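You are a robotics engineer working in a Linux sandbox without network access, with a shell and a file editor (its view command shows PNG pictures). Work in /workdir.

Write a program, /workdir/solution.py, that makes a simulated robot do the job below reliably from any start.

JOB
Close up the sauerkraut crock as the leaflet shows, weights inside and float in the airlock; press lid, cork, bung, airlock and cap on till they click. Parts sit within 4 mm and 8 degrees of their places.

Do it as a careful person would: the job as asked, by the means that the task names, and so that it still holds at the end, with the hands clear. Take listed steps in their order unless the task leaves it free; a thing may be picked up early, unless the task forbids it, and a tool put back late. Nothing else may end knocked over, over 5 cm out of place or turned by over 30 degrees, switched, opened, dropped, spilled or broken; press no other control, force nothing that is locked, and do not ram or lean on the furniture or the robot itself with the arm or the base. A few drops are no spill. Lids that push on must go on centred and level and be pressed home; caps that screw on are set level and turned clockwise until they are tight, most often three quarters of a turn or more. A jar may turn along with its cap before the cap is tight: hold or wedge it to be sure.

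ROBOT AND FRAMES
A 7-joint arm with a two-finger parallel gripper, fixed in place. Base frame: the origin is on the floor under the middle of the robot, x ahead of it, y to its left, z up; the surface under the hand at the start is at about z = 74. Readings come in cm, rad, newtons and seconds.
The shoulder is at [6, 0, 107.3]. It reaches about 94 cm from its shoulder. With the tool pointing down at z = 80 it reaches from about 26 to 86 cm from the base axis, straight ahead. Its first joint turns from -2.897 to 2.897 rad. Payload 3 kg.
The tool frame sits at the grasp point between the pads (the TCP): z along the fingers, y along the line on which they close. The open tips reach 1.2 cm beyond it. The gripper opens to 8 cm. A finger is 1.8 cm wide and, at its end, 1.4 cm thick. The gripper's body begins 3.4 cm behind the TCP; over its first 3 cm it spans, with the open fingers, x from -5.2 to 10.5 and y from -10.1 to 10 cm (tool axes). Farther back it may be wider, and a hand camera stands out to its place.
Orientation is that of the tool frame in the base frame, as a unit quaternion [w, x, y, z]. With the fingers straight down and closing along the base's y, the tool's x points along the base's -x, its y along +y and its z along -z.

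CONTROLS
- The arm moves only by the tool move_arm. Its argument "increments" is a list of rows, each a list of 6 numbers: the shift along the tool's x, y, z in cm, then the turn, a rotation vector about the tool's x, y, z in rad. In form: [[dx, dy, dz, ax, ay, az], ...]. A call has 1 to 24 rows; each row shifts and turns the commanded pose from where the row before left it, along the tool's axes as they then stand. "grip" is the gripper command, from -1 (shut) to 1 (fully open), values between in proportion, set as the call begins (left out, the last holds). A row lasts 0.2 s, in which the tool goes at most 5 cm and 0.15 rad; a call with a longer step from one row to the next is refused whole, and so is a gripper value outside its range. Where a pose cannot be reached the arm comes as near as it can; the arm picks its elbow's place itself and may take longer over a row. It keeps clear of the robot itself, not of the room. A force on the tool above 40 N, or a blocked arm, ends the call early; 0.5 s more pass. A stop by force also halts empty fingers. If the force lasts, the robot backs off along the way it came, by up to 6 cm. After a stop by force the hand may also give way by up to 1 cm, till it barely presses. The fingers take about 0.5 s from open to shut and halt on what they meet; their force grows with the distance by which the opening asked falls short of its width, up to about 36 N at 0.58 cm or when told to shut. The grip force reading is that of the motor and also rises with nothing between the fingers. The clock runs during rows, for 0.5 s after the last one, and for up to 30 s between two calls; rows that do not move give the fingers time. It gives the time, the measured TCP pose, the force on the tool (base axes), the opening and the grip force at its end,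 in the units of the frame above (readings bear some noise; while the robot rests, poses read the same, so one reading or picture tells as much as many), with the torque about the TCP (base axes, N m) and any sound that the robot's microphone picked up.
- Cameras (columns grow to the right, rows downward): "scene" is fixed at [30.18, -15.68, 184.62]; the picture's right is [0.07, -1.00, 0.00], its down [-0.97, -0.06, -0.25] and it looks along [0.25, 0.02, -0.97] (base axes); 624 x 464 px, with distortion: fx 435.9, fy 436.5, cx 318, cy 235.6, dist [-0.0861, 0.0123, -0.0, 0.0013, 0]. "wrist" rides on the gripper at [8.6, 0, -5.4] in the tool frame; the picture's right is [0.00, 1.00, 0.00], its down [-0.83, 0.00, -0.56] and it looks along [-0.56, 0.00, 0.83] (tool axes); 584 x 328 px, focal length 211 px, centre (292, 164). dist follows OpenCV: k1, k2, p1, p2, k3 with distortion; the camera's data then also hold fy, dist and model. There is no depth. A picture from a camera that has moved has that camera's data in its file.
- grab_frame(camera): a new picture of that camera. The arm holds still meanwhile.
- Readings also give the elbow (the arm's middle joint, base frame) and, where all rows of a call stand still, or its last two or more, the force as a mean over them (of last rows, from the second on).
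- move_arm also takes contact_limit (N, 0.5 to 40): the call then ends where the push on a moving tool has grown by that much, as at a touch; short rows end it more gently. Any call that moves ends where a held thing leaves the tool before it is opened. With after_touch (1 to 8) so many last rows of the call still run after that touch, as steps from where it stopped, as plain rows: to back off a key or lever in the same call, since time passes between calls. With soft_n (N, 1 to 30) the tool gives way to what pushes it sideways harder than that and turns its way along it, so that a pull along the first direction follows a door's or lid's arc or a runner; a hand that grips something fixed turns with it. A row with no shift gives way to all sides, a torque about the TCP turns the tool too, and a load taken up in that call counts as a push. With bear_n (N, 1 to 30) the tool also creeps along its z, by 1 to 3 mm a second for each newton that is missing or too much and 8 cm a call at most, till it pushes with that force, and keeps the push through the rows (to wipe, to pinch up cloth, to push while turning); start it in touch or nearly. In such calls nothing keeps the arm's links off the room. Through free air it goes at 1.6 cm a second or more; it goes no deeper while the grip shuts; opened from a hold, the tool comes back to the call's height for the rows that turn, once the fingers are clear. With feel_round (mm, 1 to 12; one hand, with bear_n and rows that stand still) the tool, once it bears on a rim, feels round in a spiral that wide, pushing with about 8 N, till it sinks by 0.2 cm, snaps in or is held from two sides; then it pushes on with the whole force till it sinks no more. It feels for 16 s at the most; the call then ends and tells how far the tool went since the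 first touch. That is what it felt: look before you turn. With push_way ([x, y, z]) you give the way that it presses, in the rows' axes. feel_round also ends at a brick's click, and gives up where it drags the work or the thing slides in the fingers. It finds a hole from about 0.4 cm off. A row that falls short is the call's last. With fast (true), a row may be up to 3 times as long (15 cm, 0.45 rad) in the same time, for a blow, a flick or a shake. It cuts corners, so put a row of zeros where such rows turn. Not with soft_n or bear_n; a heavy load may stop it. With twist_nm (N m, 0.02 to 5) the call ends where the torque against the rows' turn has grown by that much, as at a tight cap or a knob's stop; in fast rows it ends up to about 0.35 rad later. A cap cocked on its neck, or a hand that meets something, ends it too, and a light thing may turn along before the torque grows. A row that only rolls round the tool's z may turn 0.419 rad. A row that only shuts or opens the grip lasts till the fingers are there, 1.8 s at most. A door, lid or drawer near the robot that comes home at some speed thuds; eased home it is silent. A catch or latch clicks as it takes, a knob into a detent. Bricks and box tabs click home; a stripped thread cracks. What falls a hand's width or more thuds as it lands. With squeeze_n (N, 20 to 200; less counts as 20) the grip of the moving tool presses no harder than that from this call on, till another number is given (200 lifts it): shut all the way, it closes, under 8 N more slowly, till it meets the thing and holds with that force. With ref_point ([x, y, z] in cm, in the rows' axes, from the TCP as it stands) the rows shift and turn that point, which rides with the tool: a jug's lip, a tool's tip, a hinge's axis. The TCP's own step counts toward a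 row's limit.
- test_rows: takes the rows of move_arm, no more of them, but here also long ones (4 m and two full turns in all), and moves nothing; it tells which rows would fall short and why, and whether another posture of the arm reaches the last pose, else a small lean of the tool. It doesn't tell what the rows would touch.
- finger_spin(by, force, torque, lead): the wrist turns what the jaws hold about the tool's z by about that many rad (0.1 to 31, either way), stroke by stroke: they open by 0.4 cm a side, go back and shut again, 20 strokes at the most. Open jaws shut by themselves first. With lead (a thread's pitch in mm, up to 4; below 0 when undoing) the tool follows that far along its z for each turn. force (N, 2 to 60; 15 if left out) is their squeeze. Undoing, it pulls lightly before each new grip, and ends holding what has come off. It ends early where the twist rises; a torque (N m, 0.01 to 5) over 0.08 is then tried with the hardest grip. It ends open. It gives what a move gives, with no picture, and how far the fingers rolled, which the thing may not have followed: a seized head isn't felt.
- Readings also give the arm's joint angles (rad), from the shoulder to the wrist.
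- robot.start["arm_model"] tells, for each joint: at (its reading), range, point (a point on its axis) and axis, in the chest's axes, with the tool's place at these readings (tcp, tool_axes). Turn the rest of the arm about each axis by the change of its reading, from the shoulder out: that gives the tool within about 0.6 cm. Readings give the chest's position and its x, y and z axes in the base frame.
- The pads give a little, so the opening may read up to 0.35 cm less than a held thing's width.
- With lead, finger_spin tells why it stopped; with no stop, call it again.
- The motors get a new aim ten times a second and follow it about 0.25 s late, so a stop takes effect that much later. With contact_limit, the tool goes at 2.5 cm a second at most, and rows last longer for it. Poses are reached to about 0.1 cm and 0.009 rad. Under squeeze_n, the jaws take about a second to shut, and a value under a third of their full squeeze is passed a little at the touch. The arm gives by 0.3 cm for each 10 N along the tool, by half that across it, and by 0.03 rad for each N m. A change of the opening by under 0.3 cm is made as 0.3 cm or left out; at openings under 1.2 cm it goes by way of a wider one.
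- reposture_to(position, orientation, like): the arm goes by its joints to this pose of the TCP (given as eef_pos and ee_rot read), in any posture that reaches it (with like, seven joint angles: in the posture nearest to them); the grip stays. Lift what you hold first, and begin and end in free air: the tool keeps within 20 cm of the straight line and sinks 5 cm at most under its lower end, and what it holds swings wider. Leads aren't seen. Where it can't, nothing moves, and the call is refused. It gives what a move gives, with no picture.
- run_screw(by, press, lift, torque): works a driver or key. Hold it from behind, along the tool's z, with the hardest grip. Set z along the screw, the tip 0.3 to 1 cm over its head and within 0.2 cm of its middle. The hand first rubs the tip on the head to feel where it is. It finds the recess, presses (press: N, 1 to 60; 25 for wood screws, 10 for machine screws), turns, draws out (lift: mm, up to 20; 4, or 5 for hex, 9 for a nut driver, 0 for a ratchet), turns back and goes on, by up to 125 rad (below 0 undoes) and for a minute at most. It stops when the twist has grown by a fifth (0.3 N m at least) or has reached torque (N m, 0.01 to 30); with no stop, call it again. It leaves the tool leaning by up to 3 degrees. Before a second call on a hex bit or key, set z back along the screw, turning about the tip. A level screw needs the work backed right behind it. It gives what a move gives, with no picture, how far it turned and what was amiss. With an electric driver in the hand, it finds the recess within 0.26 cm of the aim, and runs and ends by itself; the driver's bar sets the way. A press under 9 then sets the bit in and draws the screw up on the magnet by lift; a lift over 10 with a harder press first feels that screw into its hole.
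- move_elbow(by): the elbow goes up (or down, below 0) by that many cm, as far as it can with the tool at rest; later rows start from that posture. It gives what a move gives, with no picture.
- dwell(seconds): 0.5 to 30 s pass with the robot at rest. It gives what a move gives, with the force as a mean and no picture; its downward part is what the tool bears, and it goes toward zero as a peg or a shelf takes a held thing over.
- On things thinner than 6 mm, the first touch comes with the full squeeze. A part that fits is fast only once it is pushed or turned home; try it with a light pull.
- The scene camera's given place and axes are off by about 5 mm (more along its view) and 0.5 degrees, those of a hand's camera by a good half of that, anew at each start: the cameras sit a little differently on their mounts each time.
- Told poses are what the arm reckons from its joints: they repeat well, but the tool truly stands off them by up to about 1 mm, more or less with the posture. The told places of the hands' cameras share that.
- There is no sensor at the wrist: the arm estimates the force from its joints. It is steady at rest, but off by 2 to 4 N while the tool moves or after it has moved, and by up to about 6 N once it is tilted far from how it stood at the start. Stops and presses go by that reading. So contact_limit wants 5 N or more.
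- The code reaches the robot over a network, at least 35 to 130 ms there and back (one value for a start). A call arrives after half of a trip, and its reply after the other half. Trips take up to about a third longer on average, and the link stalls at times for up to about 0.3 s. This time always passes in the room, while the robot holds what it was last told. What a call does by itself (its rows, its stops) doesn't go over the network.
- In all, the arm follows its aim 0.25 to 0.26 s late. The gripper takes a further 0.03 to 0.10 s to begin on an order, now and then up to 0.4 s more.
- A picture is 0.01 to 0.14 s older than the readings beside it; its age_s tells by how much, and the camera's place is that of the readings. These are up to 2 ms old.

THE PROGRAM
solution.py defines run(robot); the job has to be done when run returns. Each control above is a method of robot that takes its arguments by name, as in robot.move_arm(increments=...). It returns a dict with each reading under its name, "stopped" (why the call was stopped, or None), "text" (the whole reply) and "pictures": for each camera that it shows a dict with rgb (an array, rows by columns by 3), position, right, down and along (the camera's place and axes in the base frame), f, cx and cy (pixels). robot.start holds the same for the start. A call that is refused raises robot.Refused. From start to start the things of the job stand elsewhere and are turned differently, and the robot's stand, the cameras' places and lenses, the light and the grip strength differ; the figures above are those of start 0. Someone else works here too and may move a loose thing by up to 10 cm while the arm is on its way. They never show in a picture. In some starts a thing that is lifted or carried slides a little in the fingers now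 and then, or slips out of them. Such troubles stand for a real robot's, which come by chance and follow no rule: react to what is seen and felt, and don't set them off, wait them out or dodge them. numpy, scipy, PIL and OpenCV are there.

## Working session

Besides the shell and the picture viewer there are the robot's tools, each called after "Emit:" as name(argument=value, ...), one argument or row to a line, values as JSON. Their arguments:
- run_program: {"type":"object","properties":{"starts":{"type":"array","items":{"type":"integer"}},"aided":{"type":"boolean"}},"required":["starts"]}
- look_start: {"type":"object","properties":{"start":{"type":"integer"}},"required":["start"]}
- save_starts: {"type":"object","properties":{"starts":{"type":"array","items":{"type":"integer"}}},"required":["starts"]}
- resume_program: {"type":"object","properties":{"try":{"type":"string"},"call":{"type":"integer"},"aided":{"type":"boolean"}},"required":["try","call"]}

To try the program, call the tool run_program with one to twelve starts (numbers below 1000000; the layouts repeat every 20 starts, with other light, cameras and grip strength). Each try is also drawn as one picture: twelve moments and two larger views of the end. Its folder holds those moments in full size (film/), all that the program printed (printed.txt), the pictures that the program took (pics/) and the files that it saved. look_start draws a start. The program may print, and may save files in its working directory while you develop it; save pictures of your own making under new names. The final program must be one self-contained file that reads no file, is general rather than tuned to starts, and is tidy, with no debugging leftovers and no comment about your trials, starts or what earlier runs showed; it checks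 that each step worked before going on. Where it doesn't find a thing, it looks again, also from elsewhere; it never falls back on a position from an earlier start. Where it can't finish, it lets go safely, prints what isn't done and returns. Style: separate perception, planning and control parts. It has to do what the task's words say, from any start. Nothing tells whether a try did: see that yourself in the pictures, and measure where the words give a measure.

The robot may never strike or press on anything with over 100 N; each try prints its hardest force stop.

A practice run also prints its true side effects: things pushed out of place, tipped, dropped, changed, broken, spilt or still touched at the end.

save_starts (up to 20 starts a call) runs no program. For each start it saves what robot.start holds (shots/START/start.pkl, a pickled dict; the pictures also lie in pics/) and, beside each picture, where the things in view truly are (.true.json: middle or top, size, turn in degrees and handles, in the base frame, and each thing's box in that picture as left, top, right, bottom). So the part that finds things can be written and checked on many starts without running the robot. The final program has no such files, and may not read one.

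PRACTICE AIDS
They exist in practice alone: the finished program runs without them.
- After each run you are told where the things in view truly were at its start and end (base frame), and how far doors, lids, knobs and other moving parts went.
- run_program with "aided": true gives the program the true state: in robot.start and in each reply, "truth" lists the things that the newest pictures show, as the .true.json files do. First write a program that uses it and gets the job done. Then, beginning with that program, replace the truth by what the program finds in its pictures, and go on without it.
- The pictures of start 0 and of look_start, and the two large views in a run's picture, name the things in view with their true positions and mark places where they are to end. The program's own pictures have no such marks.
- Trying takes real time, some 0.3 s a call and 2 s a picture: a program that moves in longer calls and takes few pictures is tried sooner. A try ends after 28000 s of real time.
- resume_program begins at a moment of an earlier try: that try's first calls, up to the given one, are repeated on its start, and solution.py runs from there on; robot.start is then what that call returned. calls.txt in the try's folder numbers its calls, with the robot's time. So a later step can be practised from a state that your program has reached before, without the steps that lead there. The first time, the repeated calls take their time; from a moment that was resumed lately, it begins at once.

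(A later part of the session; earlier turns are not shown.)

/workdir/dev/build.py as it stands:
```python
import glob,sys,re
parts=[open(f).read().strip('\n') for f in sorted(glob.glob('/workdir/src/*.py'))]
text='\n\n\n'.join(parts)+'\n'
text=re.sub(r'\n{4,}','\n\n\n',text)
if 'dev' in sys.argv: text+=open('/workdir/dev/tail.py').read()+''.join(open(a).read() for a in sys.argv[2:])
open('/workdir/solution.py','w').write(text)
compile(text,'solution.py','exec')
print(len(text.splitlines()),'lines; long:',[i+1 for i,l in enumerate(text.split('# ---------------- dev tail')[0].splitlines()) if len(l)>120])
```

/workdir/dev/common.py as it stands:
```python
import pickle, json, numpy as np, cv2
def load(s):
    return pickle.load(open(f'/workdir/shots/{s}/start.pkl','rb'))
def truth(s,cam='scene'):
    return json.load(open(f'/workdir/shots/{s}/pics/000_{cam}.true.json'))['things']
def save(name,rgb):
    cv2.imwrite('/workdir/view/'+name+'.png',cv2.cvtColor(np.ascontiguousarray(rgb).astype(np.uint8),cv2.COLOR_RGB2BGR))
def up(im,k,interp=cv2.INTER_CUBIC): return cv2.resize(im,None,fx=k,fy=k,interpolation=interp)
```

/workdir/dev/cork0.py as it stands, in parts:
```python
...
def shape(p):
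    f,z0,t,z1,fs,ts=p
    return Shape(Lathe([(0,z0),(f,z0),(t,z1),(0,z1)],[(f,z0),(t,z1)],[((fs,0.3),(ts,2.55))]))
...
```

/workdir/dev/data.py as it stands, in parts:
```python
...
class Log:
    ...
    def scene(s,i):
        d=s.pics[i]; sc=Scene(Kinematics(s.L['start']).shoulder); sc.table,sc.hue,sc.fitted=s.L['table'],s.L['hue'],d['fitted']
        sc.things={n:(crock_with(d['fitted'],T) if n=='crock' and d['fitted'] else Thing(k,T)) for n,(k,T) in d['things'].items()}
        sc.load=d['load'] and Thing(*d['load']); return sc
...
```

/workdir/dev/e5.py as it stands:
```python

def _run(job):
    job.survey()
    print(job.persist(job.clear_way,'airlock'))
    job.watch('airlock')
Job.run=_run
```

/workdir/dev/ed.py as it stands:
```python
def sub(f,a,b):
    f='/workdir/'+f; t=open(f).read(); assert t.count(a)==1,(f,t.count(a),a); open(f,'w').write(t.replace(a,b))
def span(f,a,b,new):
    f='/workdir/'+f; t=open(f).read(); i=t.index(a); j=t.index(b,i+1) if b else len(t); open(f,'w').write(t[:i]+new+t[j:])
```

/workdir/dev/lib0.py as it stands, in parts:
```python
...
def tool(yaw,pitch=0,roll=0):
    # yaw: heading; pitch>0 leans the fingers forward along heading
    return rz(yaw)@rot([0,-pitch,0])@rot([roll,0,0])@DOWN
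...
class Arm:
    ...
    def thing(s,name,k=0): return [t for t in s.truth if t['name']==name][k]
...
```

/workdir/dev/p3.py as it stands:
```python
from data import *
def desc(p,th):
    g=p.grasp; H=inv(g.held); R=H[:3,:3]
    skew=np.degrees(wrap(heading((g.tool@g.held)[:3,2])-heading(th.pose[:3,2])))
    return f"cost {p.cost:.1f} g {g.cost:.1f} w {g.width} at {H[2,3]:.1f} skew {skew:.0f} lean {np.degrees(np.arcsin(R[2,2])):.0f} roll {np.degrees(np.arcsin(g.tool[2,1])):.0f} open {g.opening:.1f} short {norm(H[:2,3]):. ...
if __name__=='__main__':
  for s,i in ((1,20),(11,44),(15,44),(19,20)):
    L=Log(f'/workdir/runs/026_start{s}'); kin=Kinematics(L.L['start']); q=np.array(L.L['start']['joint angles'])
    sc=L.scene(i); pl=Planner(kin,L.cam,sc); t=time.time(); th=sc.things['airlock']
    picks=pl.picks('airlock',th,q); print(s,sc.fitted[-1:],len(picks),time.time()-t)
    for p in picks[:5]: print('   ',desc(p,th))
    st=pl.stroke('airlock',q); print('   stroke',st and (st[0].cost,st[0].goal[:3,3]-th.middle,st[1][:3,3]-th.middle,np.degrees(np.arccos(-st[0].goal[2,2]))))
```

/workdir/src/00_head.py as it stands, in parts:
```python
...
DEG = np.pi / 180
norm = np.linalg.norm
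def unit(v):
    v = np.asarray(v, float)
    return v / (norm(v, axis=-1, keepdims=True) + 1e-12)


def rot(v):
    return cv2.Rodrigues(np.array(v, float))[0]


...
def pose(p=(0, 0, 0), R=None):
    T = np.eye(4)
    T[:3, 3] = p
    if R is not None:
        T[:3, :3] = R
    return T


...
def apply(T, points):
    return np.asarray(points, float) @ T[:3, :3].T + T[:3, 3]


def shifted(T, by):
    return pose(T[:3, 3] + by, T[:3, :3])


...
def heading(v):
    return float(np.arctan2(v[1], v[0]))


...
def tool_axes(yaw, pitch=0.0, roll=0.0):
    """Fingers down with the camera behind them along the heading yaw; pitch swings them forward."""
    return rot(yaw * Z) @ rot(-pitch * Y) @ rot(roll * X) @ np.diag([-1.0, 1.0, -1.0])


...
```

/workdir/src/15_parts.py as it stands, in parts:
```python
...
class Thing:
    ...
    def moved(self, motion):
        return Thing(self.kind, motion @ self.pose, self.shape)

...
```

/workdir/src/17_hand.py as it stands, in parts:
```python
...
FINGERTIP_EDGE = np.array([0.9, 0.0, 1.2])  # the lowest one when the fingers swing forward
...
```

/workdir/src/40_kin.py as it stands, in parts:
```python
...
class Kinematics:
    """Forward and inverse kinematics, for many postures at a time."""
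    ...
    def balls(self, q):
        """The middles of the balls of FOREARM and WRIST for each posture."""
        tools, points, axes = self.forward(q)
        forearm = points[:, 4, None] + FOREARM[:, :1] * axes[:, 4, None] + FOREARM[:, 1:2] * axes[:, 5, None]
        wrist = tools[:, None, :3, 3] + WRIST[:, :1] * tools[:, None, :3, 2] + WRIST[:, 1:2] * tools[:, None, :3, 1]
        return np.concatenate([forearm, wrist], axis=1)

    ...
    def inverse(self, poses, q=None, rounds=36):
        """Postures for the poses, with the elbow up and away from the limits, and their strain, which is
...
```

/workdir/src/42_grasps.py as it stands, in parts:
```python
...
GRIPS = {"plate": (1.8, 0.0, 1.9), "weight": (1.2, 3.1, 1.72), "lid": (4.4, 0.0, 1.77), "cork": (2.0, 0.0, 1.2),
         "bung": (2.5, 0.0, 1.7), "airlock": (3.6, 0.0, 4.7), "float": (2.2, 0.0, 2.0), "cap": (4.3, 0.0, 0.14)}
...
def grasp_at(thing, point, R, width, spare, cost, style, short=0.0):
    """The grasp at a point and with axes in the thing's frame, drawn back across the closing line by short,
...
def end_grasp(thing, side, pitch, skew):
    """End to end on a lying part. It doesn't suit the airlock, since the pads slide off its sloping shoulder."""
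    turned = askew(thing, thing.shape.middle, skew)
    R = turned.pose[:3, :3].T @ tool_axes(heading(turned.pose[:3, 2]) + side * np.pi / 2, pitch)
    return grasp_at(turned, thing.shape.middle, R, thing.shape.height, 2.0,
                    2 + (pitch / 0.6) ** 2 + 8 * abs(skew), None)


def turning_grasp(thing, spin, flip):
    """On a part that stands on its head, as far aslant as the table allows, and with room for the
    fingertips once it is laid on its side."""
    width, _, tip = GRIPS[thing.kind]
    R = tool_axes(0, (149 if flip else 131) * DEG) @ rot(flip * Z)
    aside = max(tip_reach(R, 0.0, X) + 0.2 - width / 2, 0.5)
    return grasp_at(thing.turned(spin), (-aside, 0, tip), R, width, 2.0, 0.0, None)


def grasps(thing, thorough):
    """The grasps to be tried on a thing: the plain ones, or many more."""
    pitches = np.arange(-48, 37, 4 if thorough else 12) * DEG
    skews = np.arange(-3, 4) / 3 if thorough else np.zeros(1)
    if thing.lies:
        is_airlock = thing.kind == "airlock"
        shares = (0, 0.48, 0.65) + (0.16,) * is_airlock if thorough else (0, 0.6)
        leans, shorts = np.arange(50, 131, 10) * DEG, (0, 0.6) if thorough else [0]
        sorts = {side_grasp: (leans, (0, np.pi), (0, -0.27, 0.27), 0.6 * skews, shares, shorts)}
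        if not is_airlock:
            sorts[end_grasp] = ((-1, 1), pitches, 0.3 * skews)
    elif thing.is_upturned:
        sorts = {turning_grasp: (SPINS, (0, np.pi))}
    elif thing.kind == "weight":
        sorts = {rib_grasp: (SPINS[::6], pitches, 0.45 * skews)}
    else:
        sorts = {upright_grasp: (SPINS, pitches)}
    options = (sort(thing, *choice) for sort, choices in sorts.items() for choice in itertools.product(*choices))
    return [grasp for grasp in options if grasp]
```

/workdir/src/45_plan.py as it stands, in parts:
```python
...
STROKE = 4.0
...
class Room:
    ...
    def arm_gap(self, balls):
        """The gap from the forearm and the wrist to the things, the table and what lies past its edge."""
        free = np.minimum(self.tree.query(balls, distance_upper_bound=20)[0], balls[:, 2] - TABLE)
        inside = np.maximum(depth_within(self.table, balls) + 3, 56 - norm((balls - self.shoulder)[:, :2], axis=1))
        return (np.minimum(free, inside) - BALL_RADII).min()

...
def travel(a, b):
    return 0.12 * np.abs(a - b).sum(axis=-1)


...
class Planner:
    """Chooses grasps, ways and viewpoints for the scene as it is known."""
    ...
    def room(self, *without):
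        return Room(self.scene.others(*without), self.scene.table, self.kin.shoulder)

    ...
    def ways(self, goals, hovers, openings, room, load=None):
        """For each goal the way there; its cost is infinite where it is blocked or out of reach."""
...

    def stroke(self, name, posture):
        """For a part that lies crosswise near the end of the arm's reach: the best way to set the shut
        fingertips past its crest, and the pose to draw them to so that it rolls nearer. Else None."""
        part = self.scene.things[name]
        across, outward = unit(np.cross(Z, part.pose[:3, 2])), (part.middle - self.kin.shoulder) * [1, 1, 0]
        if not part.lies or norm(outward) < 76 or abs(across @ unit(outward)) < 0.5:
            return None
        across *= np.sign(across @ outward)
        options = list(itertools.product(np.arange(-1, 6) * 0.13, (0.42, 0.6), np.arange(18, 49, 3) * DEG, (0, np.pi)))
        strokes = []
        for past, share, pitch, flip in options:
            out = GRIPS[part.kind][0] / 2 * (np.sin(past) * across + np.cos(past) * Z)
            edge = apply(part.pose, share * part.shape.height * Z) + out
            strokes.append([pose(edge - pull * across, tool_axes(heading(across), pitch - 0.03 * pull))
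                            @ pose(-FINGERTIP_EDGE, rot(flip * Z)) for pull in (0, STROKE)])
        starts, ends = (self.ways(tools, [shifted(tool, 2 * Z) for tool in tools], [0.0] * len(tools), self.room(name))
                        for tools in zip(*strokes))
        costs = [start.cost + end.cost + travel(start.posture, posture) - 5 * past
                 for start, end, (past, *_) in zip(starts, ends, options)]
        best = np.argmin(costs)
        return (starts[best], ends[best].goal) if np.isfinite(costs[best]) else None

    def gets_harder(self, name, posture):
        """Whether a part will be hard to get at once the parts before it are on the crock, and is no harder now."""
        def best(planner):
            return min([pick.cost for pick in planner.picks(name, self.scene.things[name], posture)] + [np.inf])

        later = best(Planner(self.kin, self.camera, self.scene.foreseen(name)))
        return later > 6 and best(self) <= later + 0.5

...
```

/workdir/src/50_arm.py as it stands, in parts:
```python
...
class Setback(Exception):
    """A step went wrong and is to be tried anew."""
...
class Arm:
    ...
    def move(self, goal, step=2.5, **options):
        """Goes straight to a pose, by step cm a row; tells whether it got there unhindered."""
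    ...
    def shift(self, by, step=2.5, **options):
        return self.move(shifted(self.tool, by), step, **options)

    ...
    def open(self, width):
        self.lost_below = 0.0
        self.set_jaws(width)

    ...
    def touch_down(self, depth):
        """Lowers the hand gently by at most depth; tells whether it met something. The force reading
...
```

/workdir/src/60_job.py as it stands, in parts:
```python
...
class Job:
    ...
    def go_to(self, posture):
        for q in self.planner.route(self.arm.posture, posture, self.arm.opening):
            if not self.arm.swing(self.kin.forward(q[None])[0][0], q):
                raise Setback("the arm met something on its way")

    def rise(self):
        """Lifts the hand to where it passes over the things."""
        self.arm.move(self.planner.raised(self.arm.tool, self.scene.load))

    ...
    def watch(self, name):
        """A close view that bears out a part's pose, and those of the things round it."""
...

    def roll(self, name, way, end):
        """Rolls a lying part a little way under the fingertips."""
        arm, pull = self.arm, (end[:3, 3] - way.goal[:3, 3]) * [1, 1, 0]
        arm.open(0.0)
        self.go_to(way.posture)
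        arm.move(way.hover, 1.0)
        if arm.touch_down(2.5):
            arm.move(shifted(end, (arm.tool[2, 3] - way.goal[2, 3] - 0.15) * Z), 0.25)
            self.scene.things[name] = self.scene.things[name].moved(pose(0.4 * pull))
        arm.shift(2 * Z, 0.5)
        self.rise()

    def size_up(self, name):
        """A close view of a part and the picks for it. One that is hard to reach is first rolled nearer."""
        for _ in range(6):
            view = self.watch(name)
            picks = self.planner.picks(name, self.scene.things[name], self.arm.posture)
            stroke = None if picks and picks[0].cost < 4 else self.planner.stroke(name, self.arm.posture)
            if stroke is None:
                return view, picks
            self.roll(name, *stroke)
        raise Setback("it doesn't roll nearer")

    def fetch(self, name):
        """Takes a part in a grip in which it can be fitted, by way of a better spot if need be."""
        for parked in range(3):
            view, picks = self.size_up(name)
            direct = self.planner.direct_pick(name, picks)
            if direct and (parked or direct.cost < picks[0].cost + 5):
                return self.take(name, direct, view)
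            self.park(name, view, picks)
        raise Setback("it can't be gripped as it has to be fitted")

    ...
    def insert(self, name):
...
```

```bash
cd /workdir/dev; for s in 11 15 19; do echo == $s; ./tr 027_start$s 22 999 | grep -v 'direct_pick\|^ *[a-z]* err\|^ *$' | grep 'locate air\|roll\|grip.: -1\|TOUCH\|take\|STOP' | cut -c1-130| head -24; done; python - <<'EOF'
exec(open('data.py').read())
for s in (11,15):
  L=Log(f'/workdir/runs/027_start{s}'); print([tuple(t['centre'][:2]) for d in L.pics[5:] for t in d['truth'] if t['name']=='airlock'])
L=Log('/workdir/runs/027_start1'); kin=Kinematics(L.L['start']); q=np.array(L.L['start']['joint angles'])
sc=L.scene(len(L.pics)-1); pl=Planner(kin,L.cam,sc); part=sc.things['airlock']; room=pl.room('airlock'); print(part.middle,sc.things['crock'].middle)
across=unit(np.cross(Z,part.pose[:3,2])); outward=(part.middle-kin.shoulder)*[1,1,0]; across*=np.sign(across@outward)
for past in (-0.13,):
  for pitch in np.arange(27,37,3):
    out=1.8*(np.sin(past)*across+np.cos(past)*Z); edge=apply(part.pose,3.36*Z)+out
    T=[pose(edge - pull * across, tool_axes(heading(across), pitch*DEG - 0.03 * pull))@ pose(-FINGERTIP_EDGE,rot(np.pi*Z)) for pull in (0,2,4)]
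    qq,s=kin.inverse(T)
    print(past,pitch,s.round(1),[float(round(room.arm_gap(b),1)) for b in kin.balls(qq)],qq[0].round(2))
EOF
```

```text
== 11
36 < locate airlock True err [0.03 0.09 0. ] tilt 90.0/90 yaw 90/0.0 sup [0.65] n [103]
36 > roll airlock
45 < locate airlock True err [-0. 0.08 0. ] tilt 90.0/90 yaw 89/180.0 sup [0.64] n [104]
45 > roll airlock
54 < locate airlock True err [-0.04 0.1 0. ] tilt 90.0/90 yaw 89/180.0 sup [0.64] n [104]
54 > roll airlock
63 < locate airlock True err [0.06 0.11 0. ] tilt 90.0/91 yaw 90/179.0 sup [0.65] n [104]
63 > take airlock
68 < locate airlock True err [0.06 0.17 0. ] tilt 90.0/91 yaw 90/179.0 sup [0.61 0.64] n [104, 193]
79 . move 16 {'contact_limit': 7} p [42.54 39.96 76.57] F [-2. 0. -0.] w 3.47 TOUCH 
80 . move 2 {'contact_limit': 7} p [42.52 39.97 76.57] F [-2. 0. 0.] w 3.47 TOUCH a 
87 < locate airlock True err [0.02 -0.03 0. ] tilt 90.0/90 yaw -149/-61.0 sup [0.48] n [123]
== 15
34 < locate airlock True err [-0.03 0.08 0. ] tilt 90.0/90 yaw 91/2.0 sup [0.67] n [103]
34 > roll airlock
43 < locate airlock True err [-0.11 0.08 0. ] tilt 90.0/90 yaw 92/-178.0 sup [0.67] n [105]
43 > take airlock
49 < locate airlock True err [-0.13 -0.04 0. ] tilt 90.0/90 yaw 92/-178.0 sup [0.66 0.7 ] n [104, 203]
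61 . move 16 {'contact_limit': 7} p [5.86 53.15 76.55] F [2. -1. 1.] w 3.48 TOUCH 
62 . move 3 {'contact_limit': 7} p [5.85 53.17 76.54] F [1. 1. 0.] w 3.48 TOUCH a 
69 < locate airlock True err [0.09 -0.09 0. ] tilt 90.0/90 yaw -115/-28.0 sup [0.49] n [122]
== 19
26 < locate airlock True err [0.1 0.02 0. ] tilt 90.0/90 yaw -4/-94.0 sup [0.64] n [103]
26 > take airlock
32 < locate airlock True err [0.06 0.05 0. ] tilt 90.0/90 yaw -4/-94.0 sup [0.65 0.69] n [103, 155]
44 . move 16 {'contact_limit': 7} p [57.46 16.69 75.77] F [-2. 1. 0.] w 3.55 TOUCH 
45 . move 3 {'contact_limit': 7} p [57.47 16.69 75.77] F [-1. 0. -1.] w 3.55 TOUCH a 
51 < locate airlock True err [0. 0.02 0. ] tilt 90.0/90 yaw -158/113.0 sup [0.6] n [105]
[(89.3, 26.1), (89.3, 26.1), (89.3, 26.1), (89.3, 26.1), (89.3, 26.1), (89.3, 26.1), (88.3, 26.1), (87.7, 26.1), (87.1, 26.1), (87.1, 26.1), (42.3, 40.1)]
[(66.4, 58.0), (66.4, 58.0), (66.4, 58.0), (66.4, 58.0), (66.4, 58.0), (65.5, 58.0), (65.5, 58.0), (5.8, 54.2)]
[58.341 71.116 75.8  ] [46.116 53.431 80.   ]
-0.13 27 [inf 1.5 0.2] [1.7, 2.7, 2.7] [ 0.99  1.44 -0.12  0.58 -0.12  0.69 -2.62]
-0.13 30 [inf 0.4 0. ] [0.6, 1.5, 2.1] [ 0.97  1.51 -0.06  0.46 -0.23  0.69 -2.57]
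-0.13 33 [1.5 0.1 0. ] [-0.9, 0.3, 1.5] [ 0.95  1.41 -0.01  0.67 -0.38  0.56 -2.47]
-0.13 36 [0.7 0.  0. ] [-2.3, -0.9, 0.5] [ 0.95  1.37 -0.02  0.76 -0.48  0.47 -2.38]
```

```bash
cd /workdir/dev; ./tr 027_start11 36 54 all | grep -v 'pic\|check_n\|< picks' | cut -c1-140
```

```text
36 < locate airlock True err [0.03 0.09 0. ] tilt 90.0/90 yaw 90/0.0 sup [0.65] n [103]
36 > roll airlock
37 . move 1 {'grip': -1.0} p [84.43 28.64 91.31] F [0. -2. 1.] w 0.0 
38 . repo 0 p [89.5 25.37 91.1 ] F [-1. -4. 0.] w 0.0 
39 . move 11 p [90.33 25.52 80.61] F [0. -2. -0.] w 0.0 
40 . move 17 {'contact_limit': 7} p [90.37 25.54 78.06] F [-0. -3. 2.] w 0.0 
41 . move 5 p [90.38 25.56 80.09] F [-0. -2. 1.] w 0.0 
42 . move 5 p [89.56 25.2 91.11] F [-0. -3. -1.] w 0.0 
42 > watch airlock
43 . repo 0 p [84.35 28.66 91.25] F [-1. -1. 1.] w 0.0 
45 < locate airlock True err [-0. 0.08 0. ] tilt 90.0/90 yaw 89/180.0 sup [0.64] n [104]
45 > roll airlock
46 . move 1 {'grip': -1.0} p [84.42 28.68 91.23] F [-0. -1. 1.] w 0.0 
47 . repo 0 p [88.71 25.32 91.01] F [-1. -3. -1.] w 0.0 
48 . move 11 p [89.34 25.53 80.83] F [1. -2. 1.] w 0.0 
49 . move 17 {'contact_limit': 7} p [89.34 25.5 78.38] F [1. -2. 1.] w 0.0 
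50 . move 5 p [89.34 25.56 80.32] F [-0. -4. 0.] w 0.0 
51 . move 5 p [88.75 25.3 91.09] F [-1. -3. 0.] w 0.0 
51 > watch airlock
52 . repo 0 p [83.41 28.66 91.26] F [-2. -2. 0.] w 0.0 
54 < locate airlock True err [-0.04 0.1 0. ] tilt 90.0/90 yaw 89/180.0 sup [0.64] n [104]
54 > roll airlock
```

```bash
cd /workdir; cat > /tmp/e.py <<'EOF'
import sys; sys.path.insert(0,'/workdir/dev')
from ed import *
span('src/45_plan.py','    def stroke(','    def gets_harder','''    def stroke(self, name, posture):
        """For a part that lies crosswise near the end of the arm's reach: the best way to set the shut
        fingertips on or past its crest, and the pose to draw them to so that it rolls nearer. Else None."""
        part = self.scene.things[name]
        across, outward = unit(np.cross(Z, part.pose[:3, 2])), (part.middle - self.kin.shoulder) * [1, 1, 0]
        if not part.lies or norm(outward) < 76 or abs(across @ unit(outward)) < 0.5:
            return None
        across *= np.sign(across @ outward)
        strokes, gains, radius = [], [], GRIPS[part.kind][0] / 2
        for past, share, yaw, pitch, flip in itertools.product(
                np.arange(-1, 4) * 0.2 * radius, (0.45, 0.6), heading(outward) + np.array([-0.3, 0, 0.3]),
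                np.arange(24, 46, 3) * DEG, (0, np.pi)):
            edge = apply(part.pose, share * part.shape.height * Z) + past * across + radius * Z
            strokes.append([pose(edge - pull * across, tool_axes(yaw, pitch - 0.03 * pull))
                            @ pose(-FINGERTIP_EDGE, rot(flip * Z)) for pull in (0, STROKE)])
            gains.append(past + min(abs(np.sin(yaw - heading(across))), 0.4))
        starts, ends = (self.ways(tools, [shifted(tool, 2 * Z) for tool in tools], [0.0] * len(tools), self.room(name))
                        for tools in zip(*strokes))
        costs = [start.cost + end.cost + travel(start.posture, posture) - 3 * gain
                 for start, end, gain in zip(starts, ends, gains)]
        best = np.argmin(costs)
        return (starts[best], ends[best].goal) if np.isfinite(costs[best]) else None

''')
span('src/60_job.py','    def roll(','    def size_up','''    def roll(self, name, way, end):
        """Rolls a lying part a little way with the fingertips."""
        arm, pull = self.arm, (end[:3, 3] - way.goal[:3, 3]) * [1, 1, 0]
        arm.open(0.0)
        self.go_to(way.posture)
        arm.move(way.hover, 1.0)
        arm.touch_down(2.8)
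        arm.move(shifted(end, (arm.tool[2, 3] - way.goal[2, 3] - 0.15) * Z), 0.25, contact_limit=20)
        self.scene.things[name] = self.scene.things[name].moved(pose(0.6 * pull))
        arm.shift(2.5 * Z, 0.5)
        self.rise()

''')
EOF
python /tmp/e.py; cd dev; python - <<'EOF'
exec(open('data.py').read())
for s in (1,11,15):
  L=Log(f'/workdir/runs/027_start{s}'); kin=Kinematics(L.L['start']); q=np.array(L.L['start']['joint angles'])
  sc=L.scene(len(L.pics)-1 if s==1 else [i for i,d in enumerate(L.pics) if 'airlock' in d['things']][0]); pl=Planner(kin,L.cam,sc); th=sc.things['airlock']; t=time.time()
  st=pl.stroke('airlock',q); print('   stroke',st and (st[0].cost,st[0].goal[:3,3]-th.middle,st[1][:3,3]-th.middle,np.degrees(np.arccos(-st[0].goal[2,2])),heading(st[0].goal[:3,2])-heading(th.middle-kin.shoulder),pl.room('airlock').arm_gap(kin.balls(kin.inverse([st[0].goal])[0])[0])),time.time()-t)
EOF
cd ..;  python dev/build.py dev dev/e5.py
```

```text
   stroke (np.float64(4.097181411015361), array([ 0.577, -0.069,  3.297]), array([-2.716, -2.034,  3.274]), np.float64(32.99999999999999), 0.0, np.float64(0.7045416064727368)) 1.8672864437103271
   stroke (np.float64(0.6079033649185694), array([ 1.102, -0.393,  3.3  ]), array([-2.727, -0.339,  3.286]), np.float64(36.0), 0.0, np.float64(8.072900568324245)) 2.7768619060516357
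   stroke (np.float64(2.740270754011589e-05), array([ 1.389, -0.22 ,  3.262]), array([-2.456, -0.251,  3.212]), np.float64(24.000000000000004), -0.29999999999999993, np.float64(4.214550341487584)) 2.201622247695923
2120 lines; long: []
```

Emit:
run_program(
  starts=[1,21,11,15],
  aided=true,
)

```text
start 1: the program ran to its end; ended at 347 s after 159 calls; force stops 0; side effects: none; picture: runs/028_start1/film.png
truly, at the start (base frame, cm): sauerkraut crock middle [46.3, 53.5, 80.0], turned -45.0 degrees; cabbage plate middle [40.7, 34.9, 76.1], turned 125.0 degrees; crock weight middle [65.3, 22.3, 75.6], turned -64.0 degrees; crock weight middle [63.4, 43.6, 75.6], turned -67.0 degrees; airlock float middle [14.7, 45.1, 75.5], turned 94.0 degrees; crock lid middle [27.5, 47.5, 75.8], turned 135.0 degrees; cork middle [1.8, 69.2, 74.9], turned -88.0 degrees; rubber bung middle [3.9, 57.4, 75.5], turned 133.0 degrees; airlock middle [58.3, 71.1, 75.8], turned 32.0 degrees; airlock cap middle [11.0, 83.9, 74.6], turned -19.0 degrees; airlock stand middle [25.5, 83.4, 75.3], turned -45.0 degrees
truly, at the end (base frame, cm): sauerkraut crock middle [46.3, 53.5, 80.0], turned -45.0 degrees; cabbage plate middle [40.7, 34.9, 76.1], turned 125.0 degrees; crock weight middle [65.3, 22.3, 75.6], turned -64.0 degrees; crock weight middle [63.4, 43.6, 75.6], turned -67.0 degrees; airlock float middle [14.7, 45.1, 75.5], turned 94.0 degrees; crock lid middle [27.5, 47.5, 75.8], turned 135.0 degrees; cork middle [1.8, 69.2, 74.9], turned -88.0 degrees; rubber bung middle [3.9, 57.4, 75.5], turned 133.0 degrees; airlock middle [59.9, 0.1, 75.7], turned -112.0 degrees; airlock cap middle [11.0, 83.9, 74.6], turned -19.0 degrees
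The airlock: the hand can't get at it.
The airlock: the hand can't get at it.
The airlock: the hand can't get at it.
The airlock: the hand can't get at it.
The airlock: the hand can't get at it.
The airlock: the hand can't get at it.
The airlock: the hand can't get at it.
True
calls 159 pics 25 clock 346.4

start 21: the program ran to its end; ended at 165 s after 86 calls; force stops 0; side effects: none; picture: runs/028_start21/film.png
truly, at the start (base frame, cm): sauerkraut crock middle [46.3, 53.5, 80.0], turned -45.0 degrees; cabbage plate middle [40.7, 34.9, 76.1], turned 125.0 degrees; crock weight middle [65.3, 22.3, 75.6], turned -64.0 degrees; crock weight middle [63.4, 43.6, 75.6], turned -67.0 degrees; airlock float middle [14.7, 45.1, 75.5], turned 94.0 degrees; crock lid middle [27.5, 47.5, 75.8], turned 135.0 degrees; cork middle [1.8, 69.2, 74.9], turned -88.0 degrees; rubber bung middle [3.9, 57.4, 75.5], turned 133.0 degrees; airlock middle [58.3, 71.1, 75.8], turned 32.0 degrees; airlock cap middle [11.0, 83.9, 74.6], turned -19.0 degrees
truly, at the end (base frame, cm): sauerkraut crock middle [46.3, 53.5, 80.0], turned -45.0 degrees; cabbage plate middle [40.7, 34.9, 76.1], turned 125.0 degrees; crock weight middle [65.3, 22.3, 75.6], turned -64.0 degrees; crock weight middle [63.4, 43.6, 75.6], turned -67.0 degrees; airlock float middle [14.7, 45.1, 75.5], turned 94.0 degrees; crock lid middle [27.5, 47.5, 75.8], turned 135.0 degrees; cork middle [1.8, 69.2, 74.9], turned -88.0 degrees; rubber bung middle [3.9, 57.4, 75.5], turned 133.0 degrees; airlock middle [60.4, 0.7, 75.7], turned -130.0 degrees; airlock cap middle [11.0, 83.9, 74.6], turned -19.0 degrees
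True
calls 86 pics 16 clock 165.1

start 11: the program ran to its end; ended at 125 s after 72 calls; force stops 0; side effects: none; picture: runs/028_start11/film.png
truly, at the start (base frame, cm): sauerkraut crock middle [67.5, -2.7, 80.0], turned 4.0 degrees; cabbage plate middle [46.8, -24.8, 76.1], turned -46.0 degrees; crock weight middle [71.6, -45.0, 75.6], turned 143.0 degrees; crock weight middle [73.3, -22.4, 75.6], turned 43.0 degrees; airlock float middle [60.6, 8.9, 75.5], turned -63.0 degrees; crock lid middle [74.8, 18.9, 75.8], turned -24.0 degrees; cork middle [46.8, 8.9, 74.9], turned 62.0 degrees; rubber bung middle [67.1, 50.6, 75.5], turned 57.0 degrees; airlock middle [89.3, 26.1, 75.8], turned 0.0 degrees; airlock cap middle [52.6, 27.4, 74.6], turned -75.0 degrees
truly, at the end (base frame, cm): sauerkraut crock middle [67.5, -2.7, 80.0], turned 4.0 degrees; cabbage plate middle [46.8, -24.8, 76.1], turned -46.0 degrees; crock weight middle [71.6, -45.0, 75.6], turned 143.0 degrees; crock weight middle [73.3, -22.4, 75.6], turned 43.0 degrees; airlock float middle [60.6, 8.9, 75.5], turned -63.0 degrees; crock lid middle [74.8, 18.9, 75.8], turned -24.0 degrees; cork middle [46.8, 8.9, 74.9], turned 62.0 degrees; rubber bung middle [67.1, 50.6, 75.5], turned 57.0 degrees; airlock middle [42.3, 40.1, 75.8], turned -62.0 degrees; airlock cap middle [52.6, 27.4, 74.6], turned -75.0 degrees; airlock stand middle [72.0, 36.0, 75.3], turned -90.0 degrees
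True
calls 72 pics 14 clock 124.4

start 15: the program ran to its end; ended at 127 s after 70 calls; force stops 0; side effects: none; picture: runs/028_start15/film.png
truly, at the start (base frame, cm): sauerkraut crock middle [58.7, 37.5, 80.0], turned -45.0 degrees; cabbage plate middle [67.7, 22.8, 76.1], turned 27.0 degrees; crock weight middle [74.5, 7.3, 75.6], turned 18.0 degrees; crock weight middle [78.8, 37.4, 75.6], turned 145.0 degrees; airlock float middle [18.7, 45.5, 75.5], turned -141.0 degrees; crock lid middle [44.9, 52.7, 75.8], turned -152.0 degrees; cork middle [22.6, 65.0, 74.9], turned -130.0 degrees; rubber bung middle [25.2, 53.7, 75.5], turned 119.0 degrees; airlock middle [66.4, 58.0, 75.8], turned 2.0 degrees; airlock cap middle [32.9, 61.5, 74.6], turned 98.0 degrees
truly, at the end (base frame, cm): sauerkraut crock middle [58.7, 37.5, 80.0], turned -45.0 degrees; cabbage plate middle [67.7, 22.8, 76.1], turned 27.0 degrees; crock weight middle [74.5, 7.3, 75.6], turned 18.0 degrees; crock weight middle [78.8, 37.4, 75.6], turned 145.0 degrees; airlock float middle [18.7, 45.5, 75.5], turned -141.0 degrees; crock lid middle [44.9, 52.7, 75.8], turned -152.0 degrees; cork middle [22.6, 65.0, 74.9], turned -130.0 degrees; rubber bung middle [25.2, 53.7, 75.5], turned 119.0 degrees; airlock middle [5.9, 54.0, 75.8], turned -29.0 degrees; airlock cap middle [32.9, 61.5, 74.6], turned 98.0 degrees; airlock stand middle [39.6, 69.3, 75.3], turned -45.0 degrees
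True
calls 70 pics 13 clock 126.5
```

```bash
cd /workdir/dev; for s in 1 21 11 15; do echo == $s; f=../runs/028_start$s/trace.txt; grep -h "contact_limit': 20\|< picks\|> take\|can't" $f | awk '{$2="";print}' | cut -c1-110 | uniq | head -$((s==1?30:8)); done; python - <<'EOF'
exec(open('data.py').read())
for s in (1,21,11,15):
  L=Log(f'/workdir/runs/028_start{s}'); print([(d['call'],*t['centre'][:2],t['yaw']) for d in L.pics[7:] for t in d['truth'] if t['name']=='airlock'])
EOF
```

```text
== 1
34  < picks airlock (4s) []
41  . move 16 {'contact_limit': 20} p [55.57 69. 78.91] F [ 0. 1. -2.] w 0.0
53  < picks airlock (4s) []
64  . move 16 {'contact_limit': 20} p [55.4 69.13 78.84] F [ 1. -0. 1.] w 0.0
70  < picks airlock (6s) [ 9.86 11.06]
77  . move 16 {'contact_limit': 20} p [53.88 68.22 78.94] F [ 2. -1. 4.] w 0.0
89  < picks airlock (7s) [ 9.62 10.82]
99  . move 16 {'contact_limit': 20} p [52.6 68.37 78.81] F [ 0. 1. -1.] w 0.0
105  < picks airlock (7s) []
105  !! Setback the hand can't get at it
109  < picks airlock (7s) []
109  !! Setback the hand can't get at it
113  < picks airlock (7s) []
113  !! Setback the hand can't get at it
117  < picks airlock (7s) []
117  !! Setback the hand can't get at it
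121  < picks airlock (7s) []
121  !! Setback the hand can't get at it
125  < picks airlock (7s) []
125  !! Setback the hand can't get at it
129  < picks airlock (7s) []
129  !! Setback the hand can't get at it
133  < picks airlock (7s) [ 9.15 9.37 10.35]
133  < picks airlock (0s) [0.12 0.21 0.31]
133  > take airlock
== 21
34  < picks airlock (4s) []
40  . move 15 {'contact_limit': 20} p [55.72 69.14 78.24] F [ 1. 3. -2.] w 0.0 ['the forearm leant on somethin
61  < picks airlock (7s) [ 9.21 9.67 10.41]
61  < picks airlock (0s) [0.15 0.22 0.31]
61  > take airlock
== 11
36  < picks airlock (5s) [6.8 6.97 7.48]
43  . move 16 {'contact_limit': 20} p [86.51 25.86 78.91] F [-1. -1. 5.] w 0.0
49  < picks airlock (3s) [3.78 4.16 4.53]
49  < picks airlock (0s) [0.18 0.2 0.2 ]
49  > take airlock
== 15
34  < picks airlock (5s) [4.89 5.06 5.12]
39  . move 16 {'contact_limit': 20} p [63.86 57.82 78.73] F [ 1. -1. 9.] w 0.0
44  < picks airlock (0s) [1.99 2.21 3.79]
44  < picks airlock (0s) [0.14 0.32 0.51]
44  > take airlock
[(26, 58.3, 71.1, 32.0), (29, 58.3, 71.1, 32.0), (34, 58.3, 71.1, 32.0), (47, 57.9, 70.8, -149.0), (53, 57.9, 70.8, -149.0), (70, 55.9, 69.7, -149.0), (83, 55.5, 69.4, -150.0), (89, 55.5, 69.4, -150.0), (105, 53.7, 68.3, -149.0), (109, 53.7, 68.3, -149.0), (113, 53.7, 68.3, -149.0), (117, 53.7, 68.3, -149.0), (121, 53.7, 68.3, -149.0), (125, 53.7, 68.3, -149.0), (129, 53.7, 68.3, -149.0), (133, 53.7, 68.3, -149.0), (139, 53.7, 68.3, -149.0), (159, 59.9, 0.1, -112.0)]
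[(26, 58.3, 71.1, 32.0), (29, 58.3, 71.1, 32.0), (34, 58.3, 71.1, 32.0), (46, 54.5, 67.8, -148.0), (52, 54.5, 67.8, -148.0), (58, 54.5, 67.8, -148.0), (61, 54.5, 67.8, -148.0), (67, 54.5, 67.8, -148.0), (86, 60.4, 0.7, -130.0)]
[(25, 89.3, 26.1, 0.0), (28, 89.3, 26.1, 0.0), (31, 89.3, 26.1, 0.0), (36, 89.3, 26.1, 0.0), (49, 87.3, 26.1, 179.0), (54, 87.3, 26.1, 179.0), (72, 42.3, 40.1, -62.0)]
[(26, 66.4, 58.0, 2.0), (29, 66.4, 58.0, 2.0), (34, 66.4, 58.0, 2.0), (44, 64.4, 58.0, -179.0), (50, 64.4, 58.0, -179.0), (70, 5.9, 54.0, -29.0)]
```

```bash
cd /workdir; grep -h "leant" runs/028_start21/trace.txt | cut -c1-330; grep -l "leant" runs/02*/trace.txt; cat > /tmp/e.py <<'EOF'
import sys; sys.path.insert(0,'/workdir/dev')
from ed import *
sub('src/42_grasps.py','''    """End to end on a lying part. It doesn't suit the airlock, since the pads slide off its sloping shoulder."""''','''    """End to end on a lying part."""''')
sub('src/42_grasps.py','''def turning_grasp(''','''def corner_grasp(thing, side, pitch, slant):
    """From corner to corner on the lying airlock's cup, since the pads slide off its sloping end."""
    R = thing.pose[:3, :3].T @ tool_axes(heading(thing.pose[:3, 2]) + side * np.pi / 2 + slant, pitch)
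    return grasp_at(thing, 5.5 * Z, R, 6.1, 1.9, 2 + (pitch / 0.6) ** 2, None)


def turning_grasp(''')
sub('src/42_grasps.py','''        if not is_airlock:
''','''        if is_airlock:
            sorts[corner_grasp] = ((-1, 1), pitches, (-0.63, 0.63))
        else:
''')
sub('src/42_grasps.py','pitches = np.arange(-48, 37, 4 if thorough else 12) * DEG','pitches = np.arange(-48, 49, 4 if thorough else 12) * DEG')
sub('src/45_plan.py','''            edge = apply(part.pose, share * part.shape.height * Z) + past * across + radius * Z
''','''            crest = apply(part.pose, share * part.shape.height * Z) + radius * Z
            edge = crest + past * across - (0.3 + 0.4 * max(past, 0)) * Z
''')
sub('src/45_plan.py','[shifted(tool, 2 * Z) for tool in tools], [0.0]','[shifted(tool, 2 * Z) for tool in tools], [0.0]')
span('src/60_job.py','    def roll(','    def fetch','''    def roll(self, name, way, end):
        """Rolls a lying part a little way with the fingertips."""
        self.arm.open(0.0)
        self.go_to(way.posture)
        self.arm.move(way.hover, 1.0)
        self.arm.move(way.goal, 0.15, contact_limit=12)
        self.arm.move(end, 0.25, contact_limit=20)
        self.arm.shift(2.5 * Z, 0.5)
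        self.rise()
        self.scene.things[name] = self.scene.things[name].moved(pose((end - way.goal)[:3, 3] / 2))

    def size_up(self, name):
        """A close view of a part and the picks for it. One that is hard to reach is first rolled nearer."""
        for rolled in range(6):
            view = self.watch(name)
            picks = self.planner.picks(name, self.scene.things[name], self.arm.posture)
            is_in_reach = picks and picks[0].cost < 5 + rolled
            stroke = None if is_in_reach else self.planner.stroke(name, self.arm.posture)
            if stroke is None:
                return view, picks
            self.roll(name, *stroke)
        raise Setback("it doesn't roll nearer")

''')
EOF
python /tmp/e.py; cd dev; python p3.py | head -30 | cut -c1-150; cd ..;  python dev/build.py dev dev/e5.py
```

```text
  39   85.6       . move 19 {'contact_limit': 7} p [58.79 71.12 78.46] F [ 0. -0. -3.] w 0.0  ['the forearm leant on something, up to 8 N']
  40   89.3       . move 15 {'contact_limit': 20} p [55.72 69.14 78.24] F [ 1.  3. -2.] w 0.0  ['the forearm leant on something, up to 19 N']
runs/028_start21/trace.txt
1 ['plate'] 0 5.236957788467407
   stroke (np.float64(3.279352655985153), array([ 0.315, -0.197,  2.989]), array([-2.993, -2.14 ,  2.957]), np.float64(29.999999999999993))
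11 ['cork'] 63 2.825438976287842
    cost 6.4 g 4.5 w 3.6 at 3.8 skew -23 lean 40 roll 15 open 5.8 short 1.02
    cost 6.6 g 4.4 w 3.6 at 3.8 skew -23 lean 30 roll -15 open 5.8 short 1.02
    cost 6.9 g 4.4 w 3.6 at 3.8 skew -23 lean 30 roll 15 open 5.8 short 1.02
    cost 7.0 g 4.5 w 3.6 at 5.2 skew -23 lean 40 roll 15 open 5.8 short 1.02
    cost 7.5 g 4.5 w 3.6 at 3.8 skew -23 lean 40 roll 15 open 5.8 short 1.02
   stroke (np.float64(0.6733113138173121), array([ 1.025, -0.422,  2.567]), array([-2.803, -0.35 ,  2.563]), np.float64(39.0))
15 ['lid'] 214 6.119751214981079
    cost 4.1 g 2.3 w 6.1 at 5.5 skew 0 lean 12 roll 0 open 8.0 short 0.00
    cost 4.5 g 2.3 w 6.1 at 5.5 skew 0 lean 12 roll -0 open 8.0 short 0.00
    cost 4.7 g 1.1 w 3.6 at 5.2 skew 0 lean 10 roll -15 open 4.8 short 0.74
    cost 4.9 g 2.5 w 6.1 at 5.5 skew 0 lean 14 roll 0 open 8.0 short 0.00
    cost 4.9 g 2.5 w 6.1 at 5.5 skew 0 lean 14 roll 0 open 8.0 short 0.00
   stroke (np.float64(0.20732231930475997), array([ 1.391, -0.212,  2.53 ]), array([-2.452, -0.272,  2.48 ]), np.float64(24.000000000000004))
19 ['first weight'] 166 14.395134210586548
    cost 4.3 g 2.5 w 6.1 at 5.5 skew 0 lean 14 roll 0 open 8.0 short 0.00
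    cost 4.3 g 2.5 w 6.1 at 5.5 skew 0 lean 14 roll 0 open 8.0 short 0.00
    cost 4.5 g 2.3 w 6.1 at 5.5 skew 0 lean 12 roll 0 open 8.0 short 0.00
    cost 4.9 g 3.4 w 3.6 at 3.8 skew -23 lean 40 roll 0 open 6.6 short 0.00
    cost 5.0 g 2.7 w 6.1 at 5.5 skew 0 lean 16 roll 0 open 8.0 short 0.00
   stroke None
2129 lines; long: []
```

Emit:
run_program(
  starts=[1,21,15,19],
  aided=true,
)

```text
start 1: the program ran to its end; ended at 164 s after 85 calls; force stops 0; side effects: none; picture: runs/029_start1/film.png
truly, at the start (base frame, cm): sauerkraut crock middle [46.3, 53.5, 80.0], turned -45.0 degrees; cabbage plate middle [40.7, 34.9, 76.1], turned 125.0 degrees; crock weight middle [65.3, 22.3, 75.6], turned -64.0 degrees; crock weight middle [63.4, 43.6, 75.6], turned -67.0 degrees; airlock float middle [14.7, 45.1, 75.5], turned 94.0 degrees; crock lid middle [27.5, 47.5, 75.8], turned 135.0 degrees; cork middle [1.8, 69.2, 74.9], turned -88.0 degrees; rubber bung middle [3.9, 57.4, 75.5], turned 133.0 degrees; airlock middle [58.3, 71.1, 75.8], turned 32.0 degrees; airlock cap middle [11.0, 83.9, 74.6], turned -19.0 degrees; airlock stand middle [25.5, 83.4, 75.3], turned -45.0 degrees
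truly, at the end (base frame, cm): sauerkraut crock middle [46.3, 53.5, 80.0], turned -45.0 degrees; cabbage plate middle [40.7, 34.9, 76.1], turned 125.0 degrees; crock weight middle [65.3, 22.3, 75.6], turned -64.0 degrees; crock weight middle [63.4, 43.6, 75.6], turned -67.0 degrees; airlock float middle [14.7, 45.1, 75.5], turned 94.0 degrees; crock lid middle [27.5, 47.5, 75.8], turned 135.0 degrees; cork middle [1.8, 69.2, 74.9], turned -88.0 degrees; rubber bung middle [3.9, 57.4, 75.5], turned 133.0 degrees; airlock middle [57.5, 16.6, 75.8], turned -64.0 degrees; airlock cap middle [11.0, 83.9, 74.6], turned -19.0 degrees
True
calls 85 pics 14 clock 164.2

start 21: the program ran to its end; ended at 202 s after 97 calls; force stops 0; side effects: none; picture: runs/029_start21/film.png
truly, at the start (base frame, cm): sauerkraut crock middle [46.3, 53.5, 80.0], turned -45.0 degrees; cabbage plate middle [40.7, 34.9, 76.1], turned 125.0 degrees; crock weight middle [65.3, 22.3, 75.6], turned -64.0 degrees; crock weight middle [63.4, 43.6, 75.6], turned -67.0 degrees; airlock float middle [14.7, 45.1, 75.5], turned 94.0 degrees; crock lid middle [27.5, 47.5, 75.8], turned 135.0 degrees; cork middle [1.8, 69.2, 74.9], turned -88.0 degrees; rubber bung middle [3.9, 57.4, 75.5], turned 133.0 degrees; airlock middle [58.3, 71.1, 75.8], turned 32.0 degrees; airlock cap middle [11.0, 83.9, 74.6], turned -19.0 degrees
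truly, at the end (base frame, cm): sauerkraut crock middle [46.3, 53.5, 80.0], turned -45.0 degrees; cabbage plate middle [40.7, 34.9, 76.1], turned 125.0 degrees; crock weight middle [65.3, 22.3, 75.6], turned -64.0 degrees; crock weight middle [63.4, 43.6, 75.6], turned -67.0 degrees; airlock float middle [14.7, 45.1, 75.5], turned 94.0 degrees; crock lid middle [27.5, 47.5, 75.8], turned 135.0 degrees; cork middle [1.8, 69.2, 74.9], turned -88.0 degrees; rubber bung middle [3.9, 57.4, 75.5], turned 133.0 degrees; airlock middle [60.0, 0.7, 75.8], turned -82.0 degrees; airlock cap middle [11.0, 83.9, 74.6], turned -19.0 degrees
True
calls 97 pics 15 clock 201.6

start 15: the program ran to its end; ended at 99 s after 60 calls; force stops 0; side effects: none; picture: runs/029_start15/film.png
truly, at the start (base frame, cm): sauerkraut crock middle [58.7, 37.5, 80.0], turned -45.0 degrees; cabbage plate middle [67.7, 22.8, 76.1], turned 27.0 degrees; crock weight middle [74.5, 7.3, 75.6], turned 18.0 degrees; crock weight middle [78.8, 37.4, 75.6], turned 145.0 degrees; airlock float middle [18.7, 45.5, 75.5], turned -141.0 degrees; crock lid middle [44.9, 52.7, 75.8], turned -152.0 degrees; cork middle [22.6, 65.0, 74.9], turned -130.0 degrees; rubber bung middle [25.2, 53.7, 75.5], turned 119.0 degrees; airlock middle [66.4, 58.0, 75.8], turned 2.0 degrees; airlock cap middle [32.9, 61.5, 74.6], turned 98.0 degrees
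truly, at the end (base frame, cm): sauerkraut crock middle [58.7, 37.5, 80.0], turned -45.0 degrees; cabbage plate middle [67.7, 22.8, 76.1], turned 27.0 degrees; crock weight middle [74.5, 7.3, 75.6], turned 18.0 degrees; crock weight middle [78.8, 37.4, 75.6], turned 145.0 degrees; airlock float middle [18.7, 45.5, 75.5], turned -141.0 degrees; crock lid middle [44.9, 52.7, 75.8], turned -152.0 degrees; cork middle [22.6, 65.0, 74.9], turned -130.0 degrees; rubber bung middle [25.2, 53.7, 75.5], turned 119.0 degrees; airlock middle [5.5, 54.0, 75.8], turned -178.0 degrees; airlock cap middle [32.9, 61.5, 74.6], turned 98.0 degrees; airlock stand middle [39.6, 69.3, 75.3], turned -45.0 degrees
True
calls 60 pics 12 clock 99.0

start 19: the program ran to its end; ended at 98 s after 54 calls; force stops 0; side effects: none; picture: runs/029_start19/film.png
truly, at the start (base frame, cm): sauerkraut crock middle [67.5, -12.9, 80.0], turned 7.0 degrees; cabbage plate middle [50.8, -35.0, 76.1], turned 75.0 degrees; crock weight middle [69.2, -48.1, 75.6], turned -152.0 degrees; crock weight middle [51.7, -18.3, 75.6], turned -104.0 degrees; airlock float middle [46.1, 5.6, 75.5], turned 18.0 degrees; crock lid middle [84.0, 17.4, 75.8], turned -88.0 degrees; cork middle [55.1, -4.9, 74.9], turned -74.0 degrees; rubber bung middle [36.7, 19.0, 75.5], turned -2.0 degrees; airlock middle [64.7, -0.8, 75.8], turned -94.0 degrees; airlock cap middle [80.7, 34.6, 74.6], turned 172.0 degrees
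truly, at the end (base frame, cm): sauerkraut crock middle [67.5, -12.9, 80.0], turned 7.0 degrees; cabbage plate middle [50.8, -35.0, 76.1], turned 75.0 degrees; crock weight middle [69.2, -48.1, 75.6], turned -152.0 degrees; crock weight middle [51.7, -18.3, 75.6], turned -104.0 degrees; airlock float middle [46.1, 5.6, 75.5], turned 18.0 degrees; crock lid middle [84.0, 17.4, 75.8], turned -88.0 degrees; cork middle [55.1, -4.9, 74.9], turned -74.0 degrees; rubber bung middle [36.7, 19.0, 75.5], turned -2.0 degrees; airlock middle [57.2, 17.1, 75.8], turned 99.0 degrees; airlock cap middle [80.7, 34.6, 74.6], turned 172.0 degrees; airlock stand middle [72.0, 31.0, 75.3], turned -90.0 degrees
True
calls 54 pics 10 clock 97.8
```

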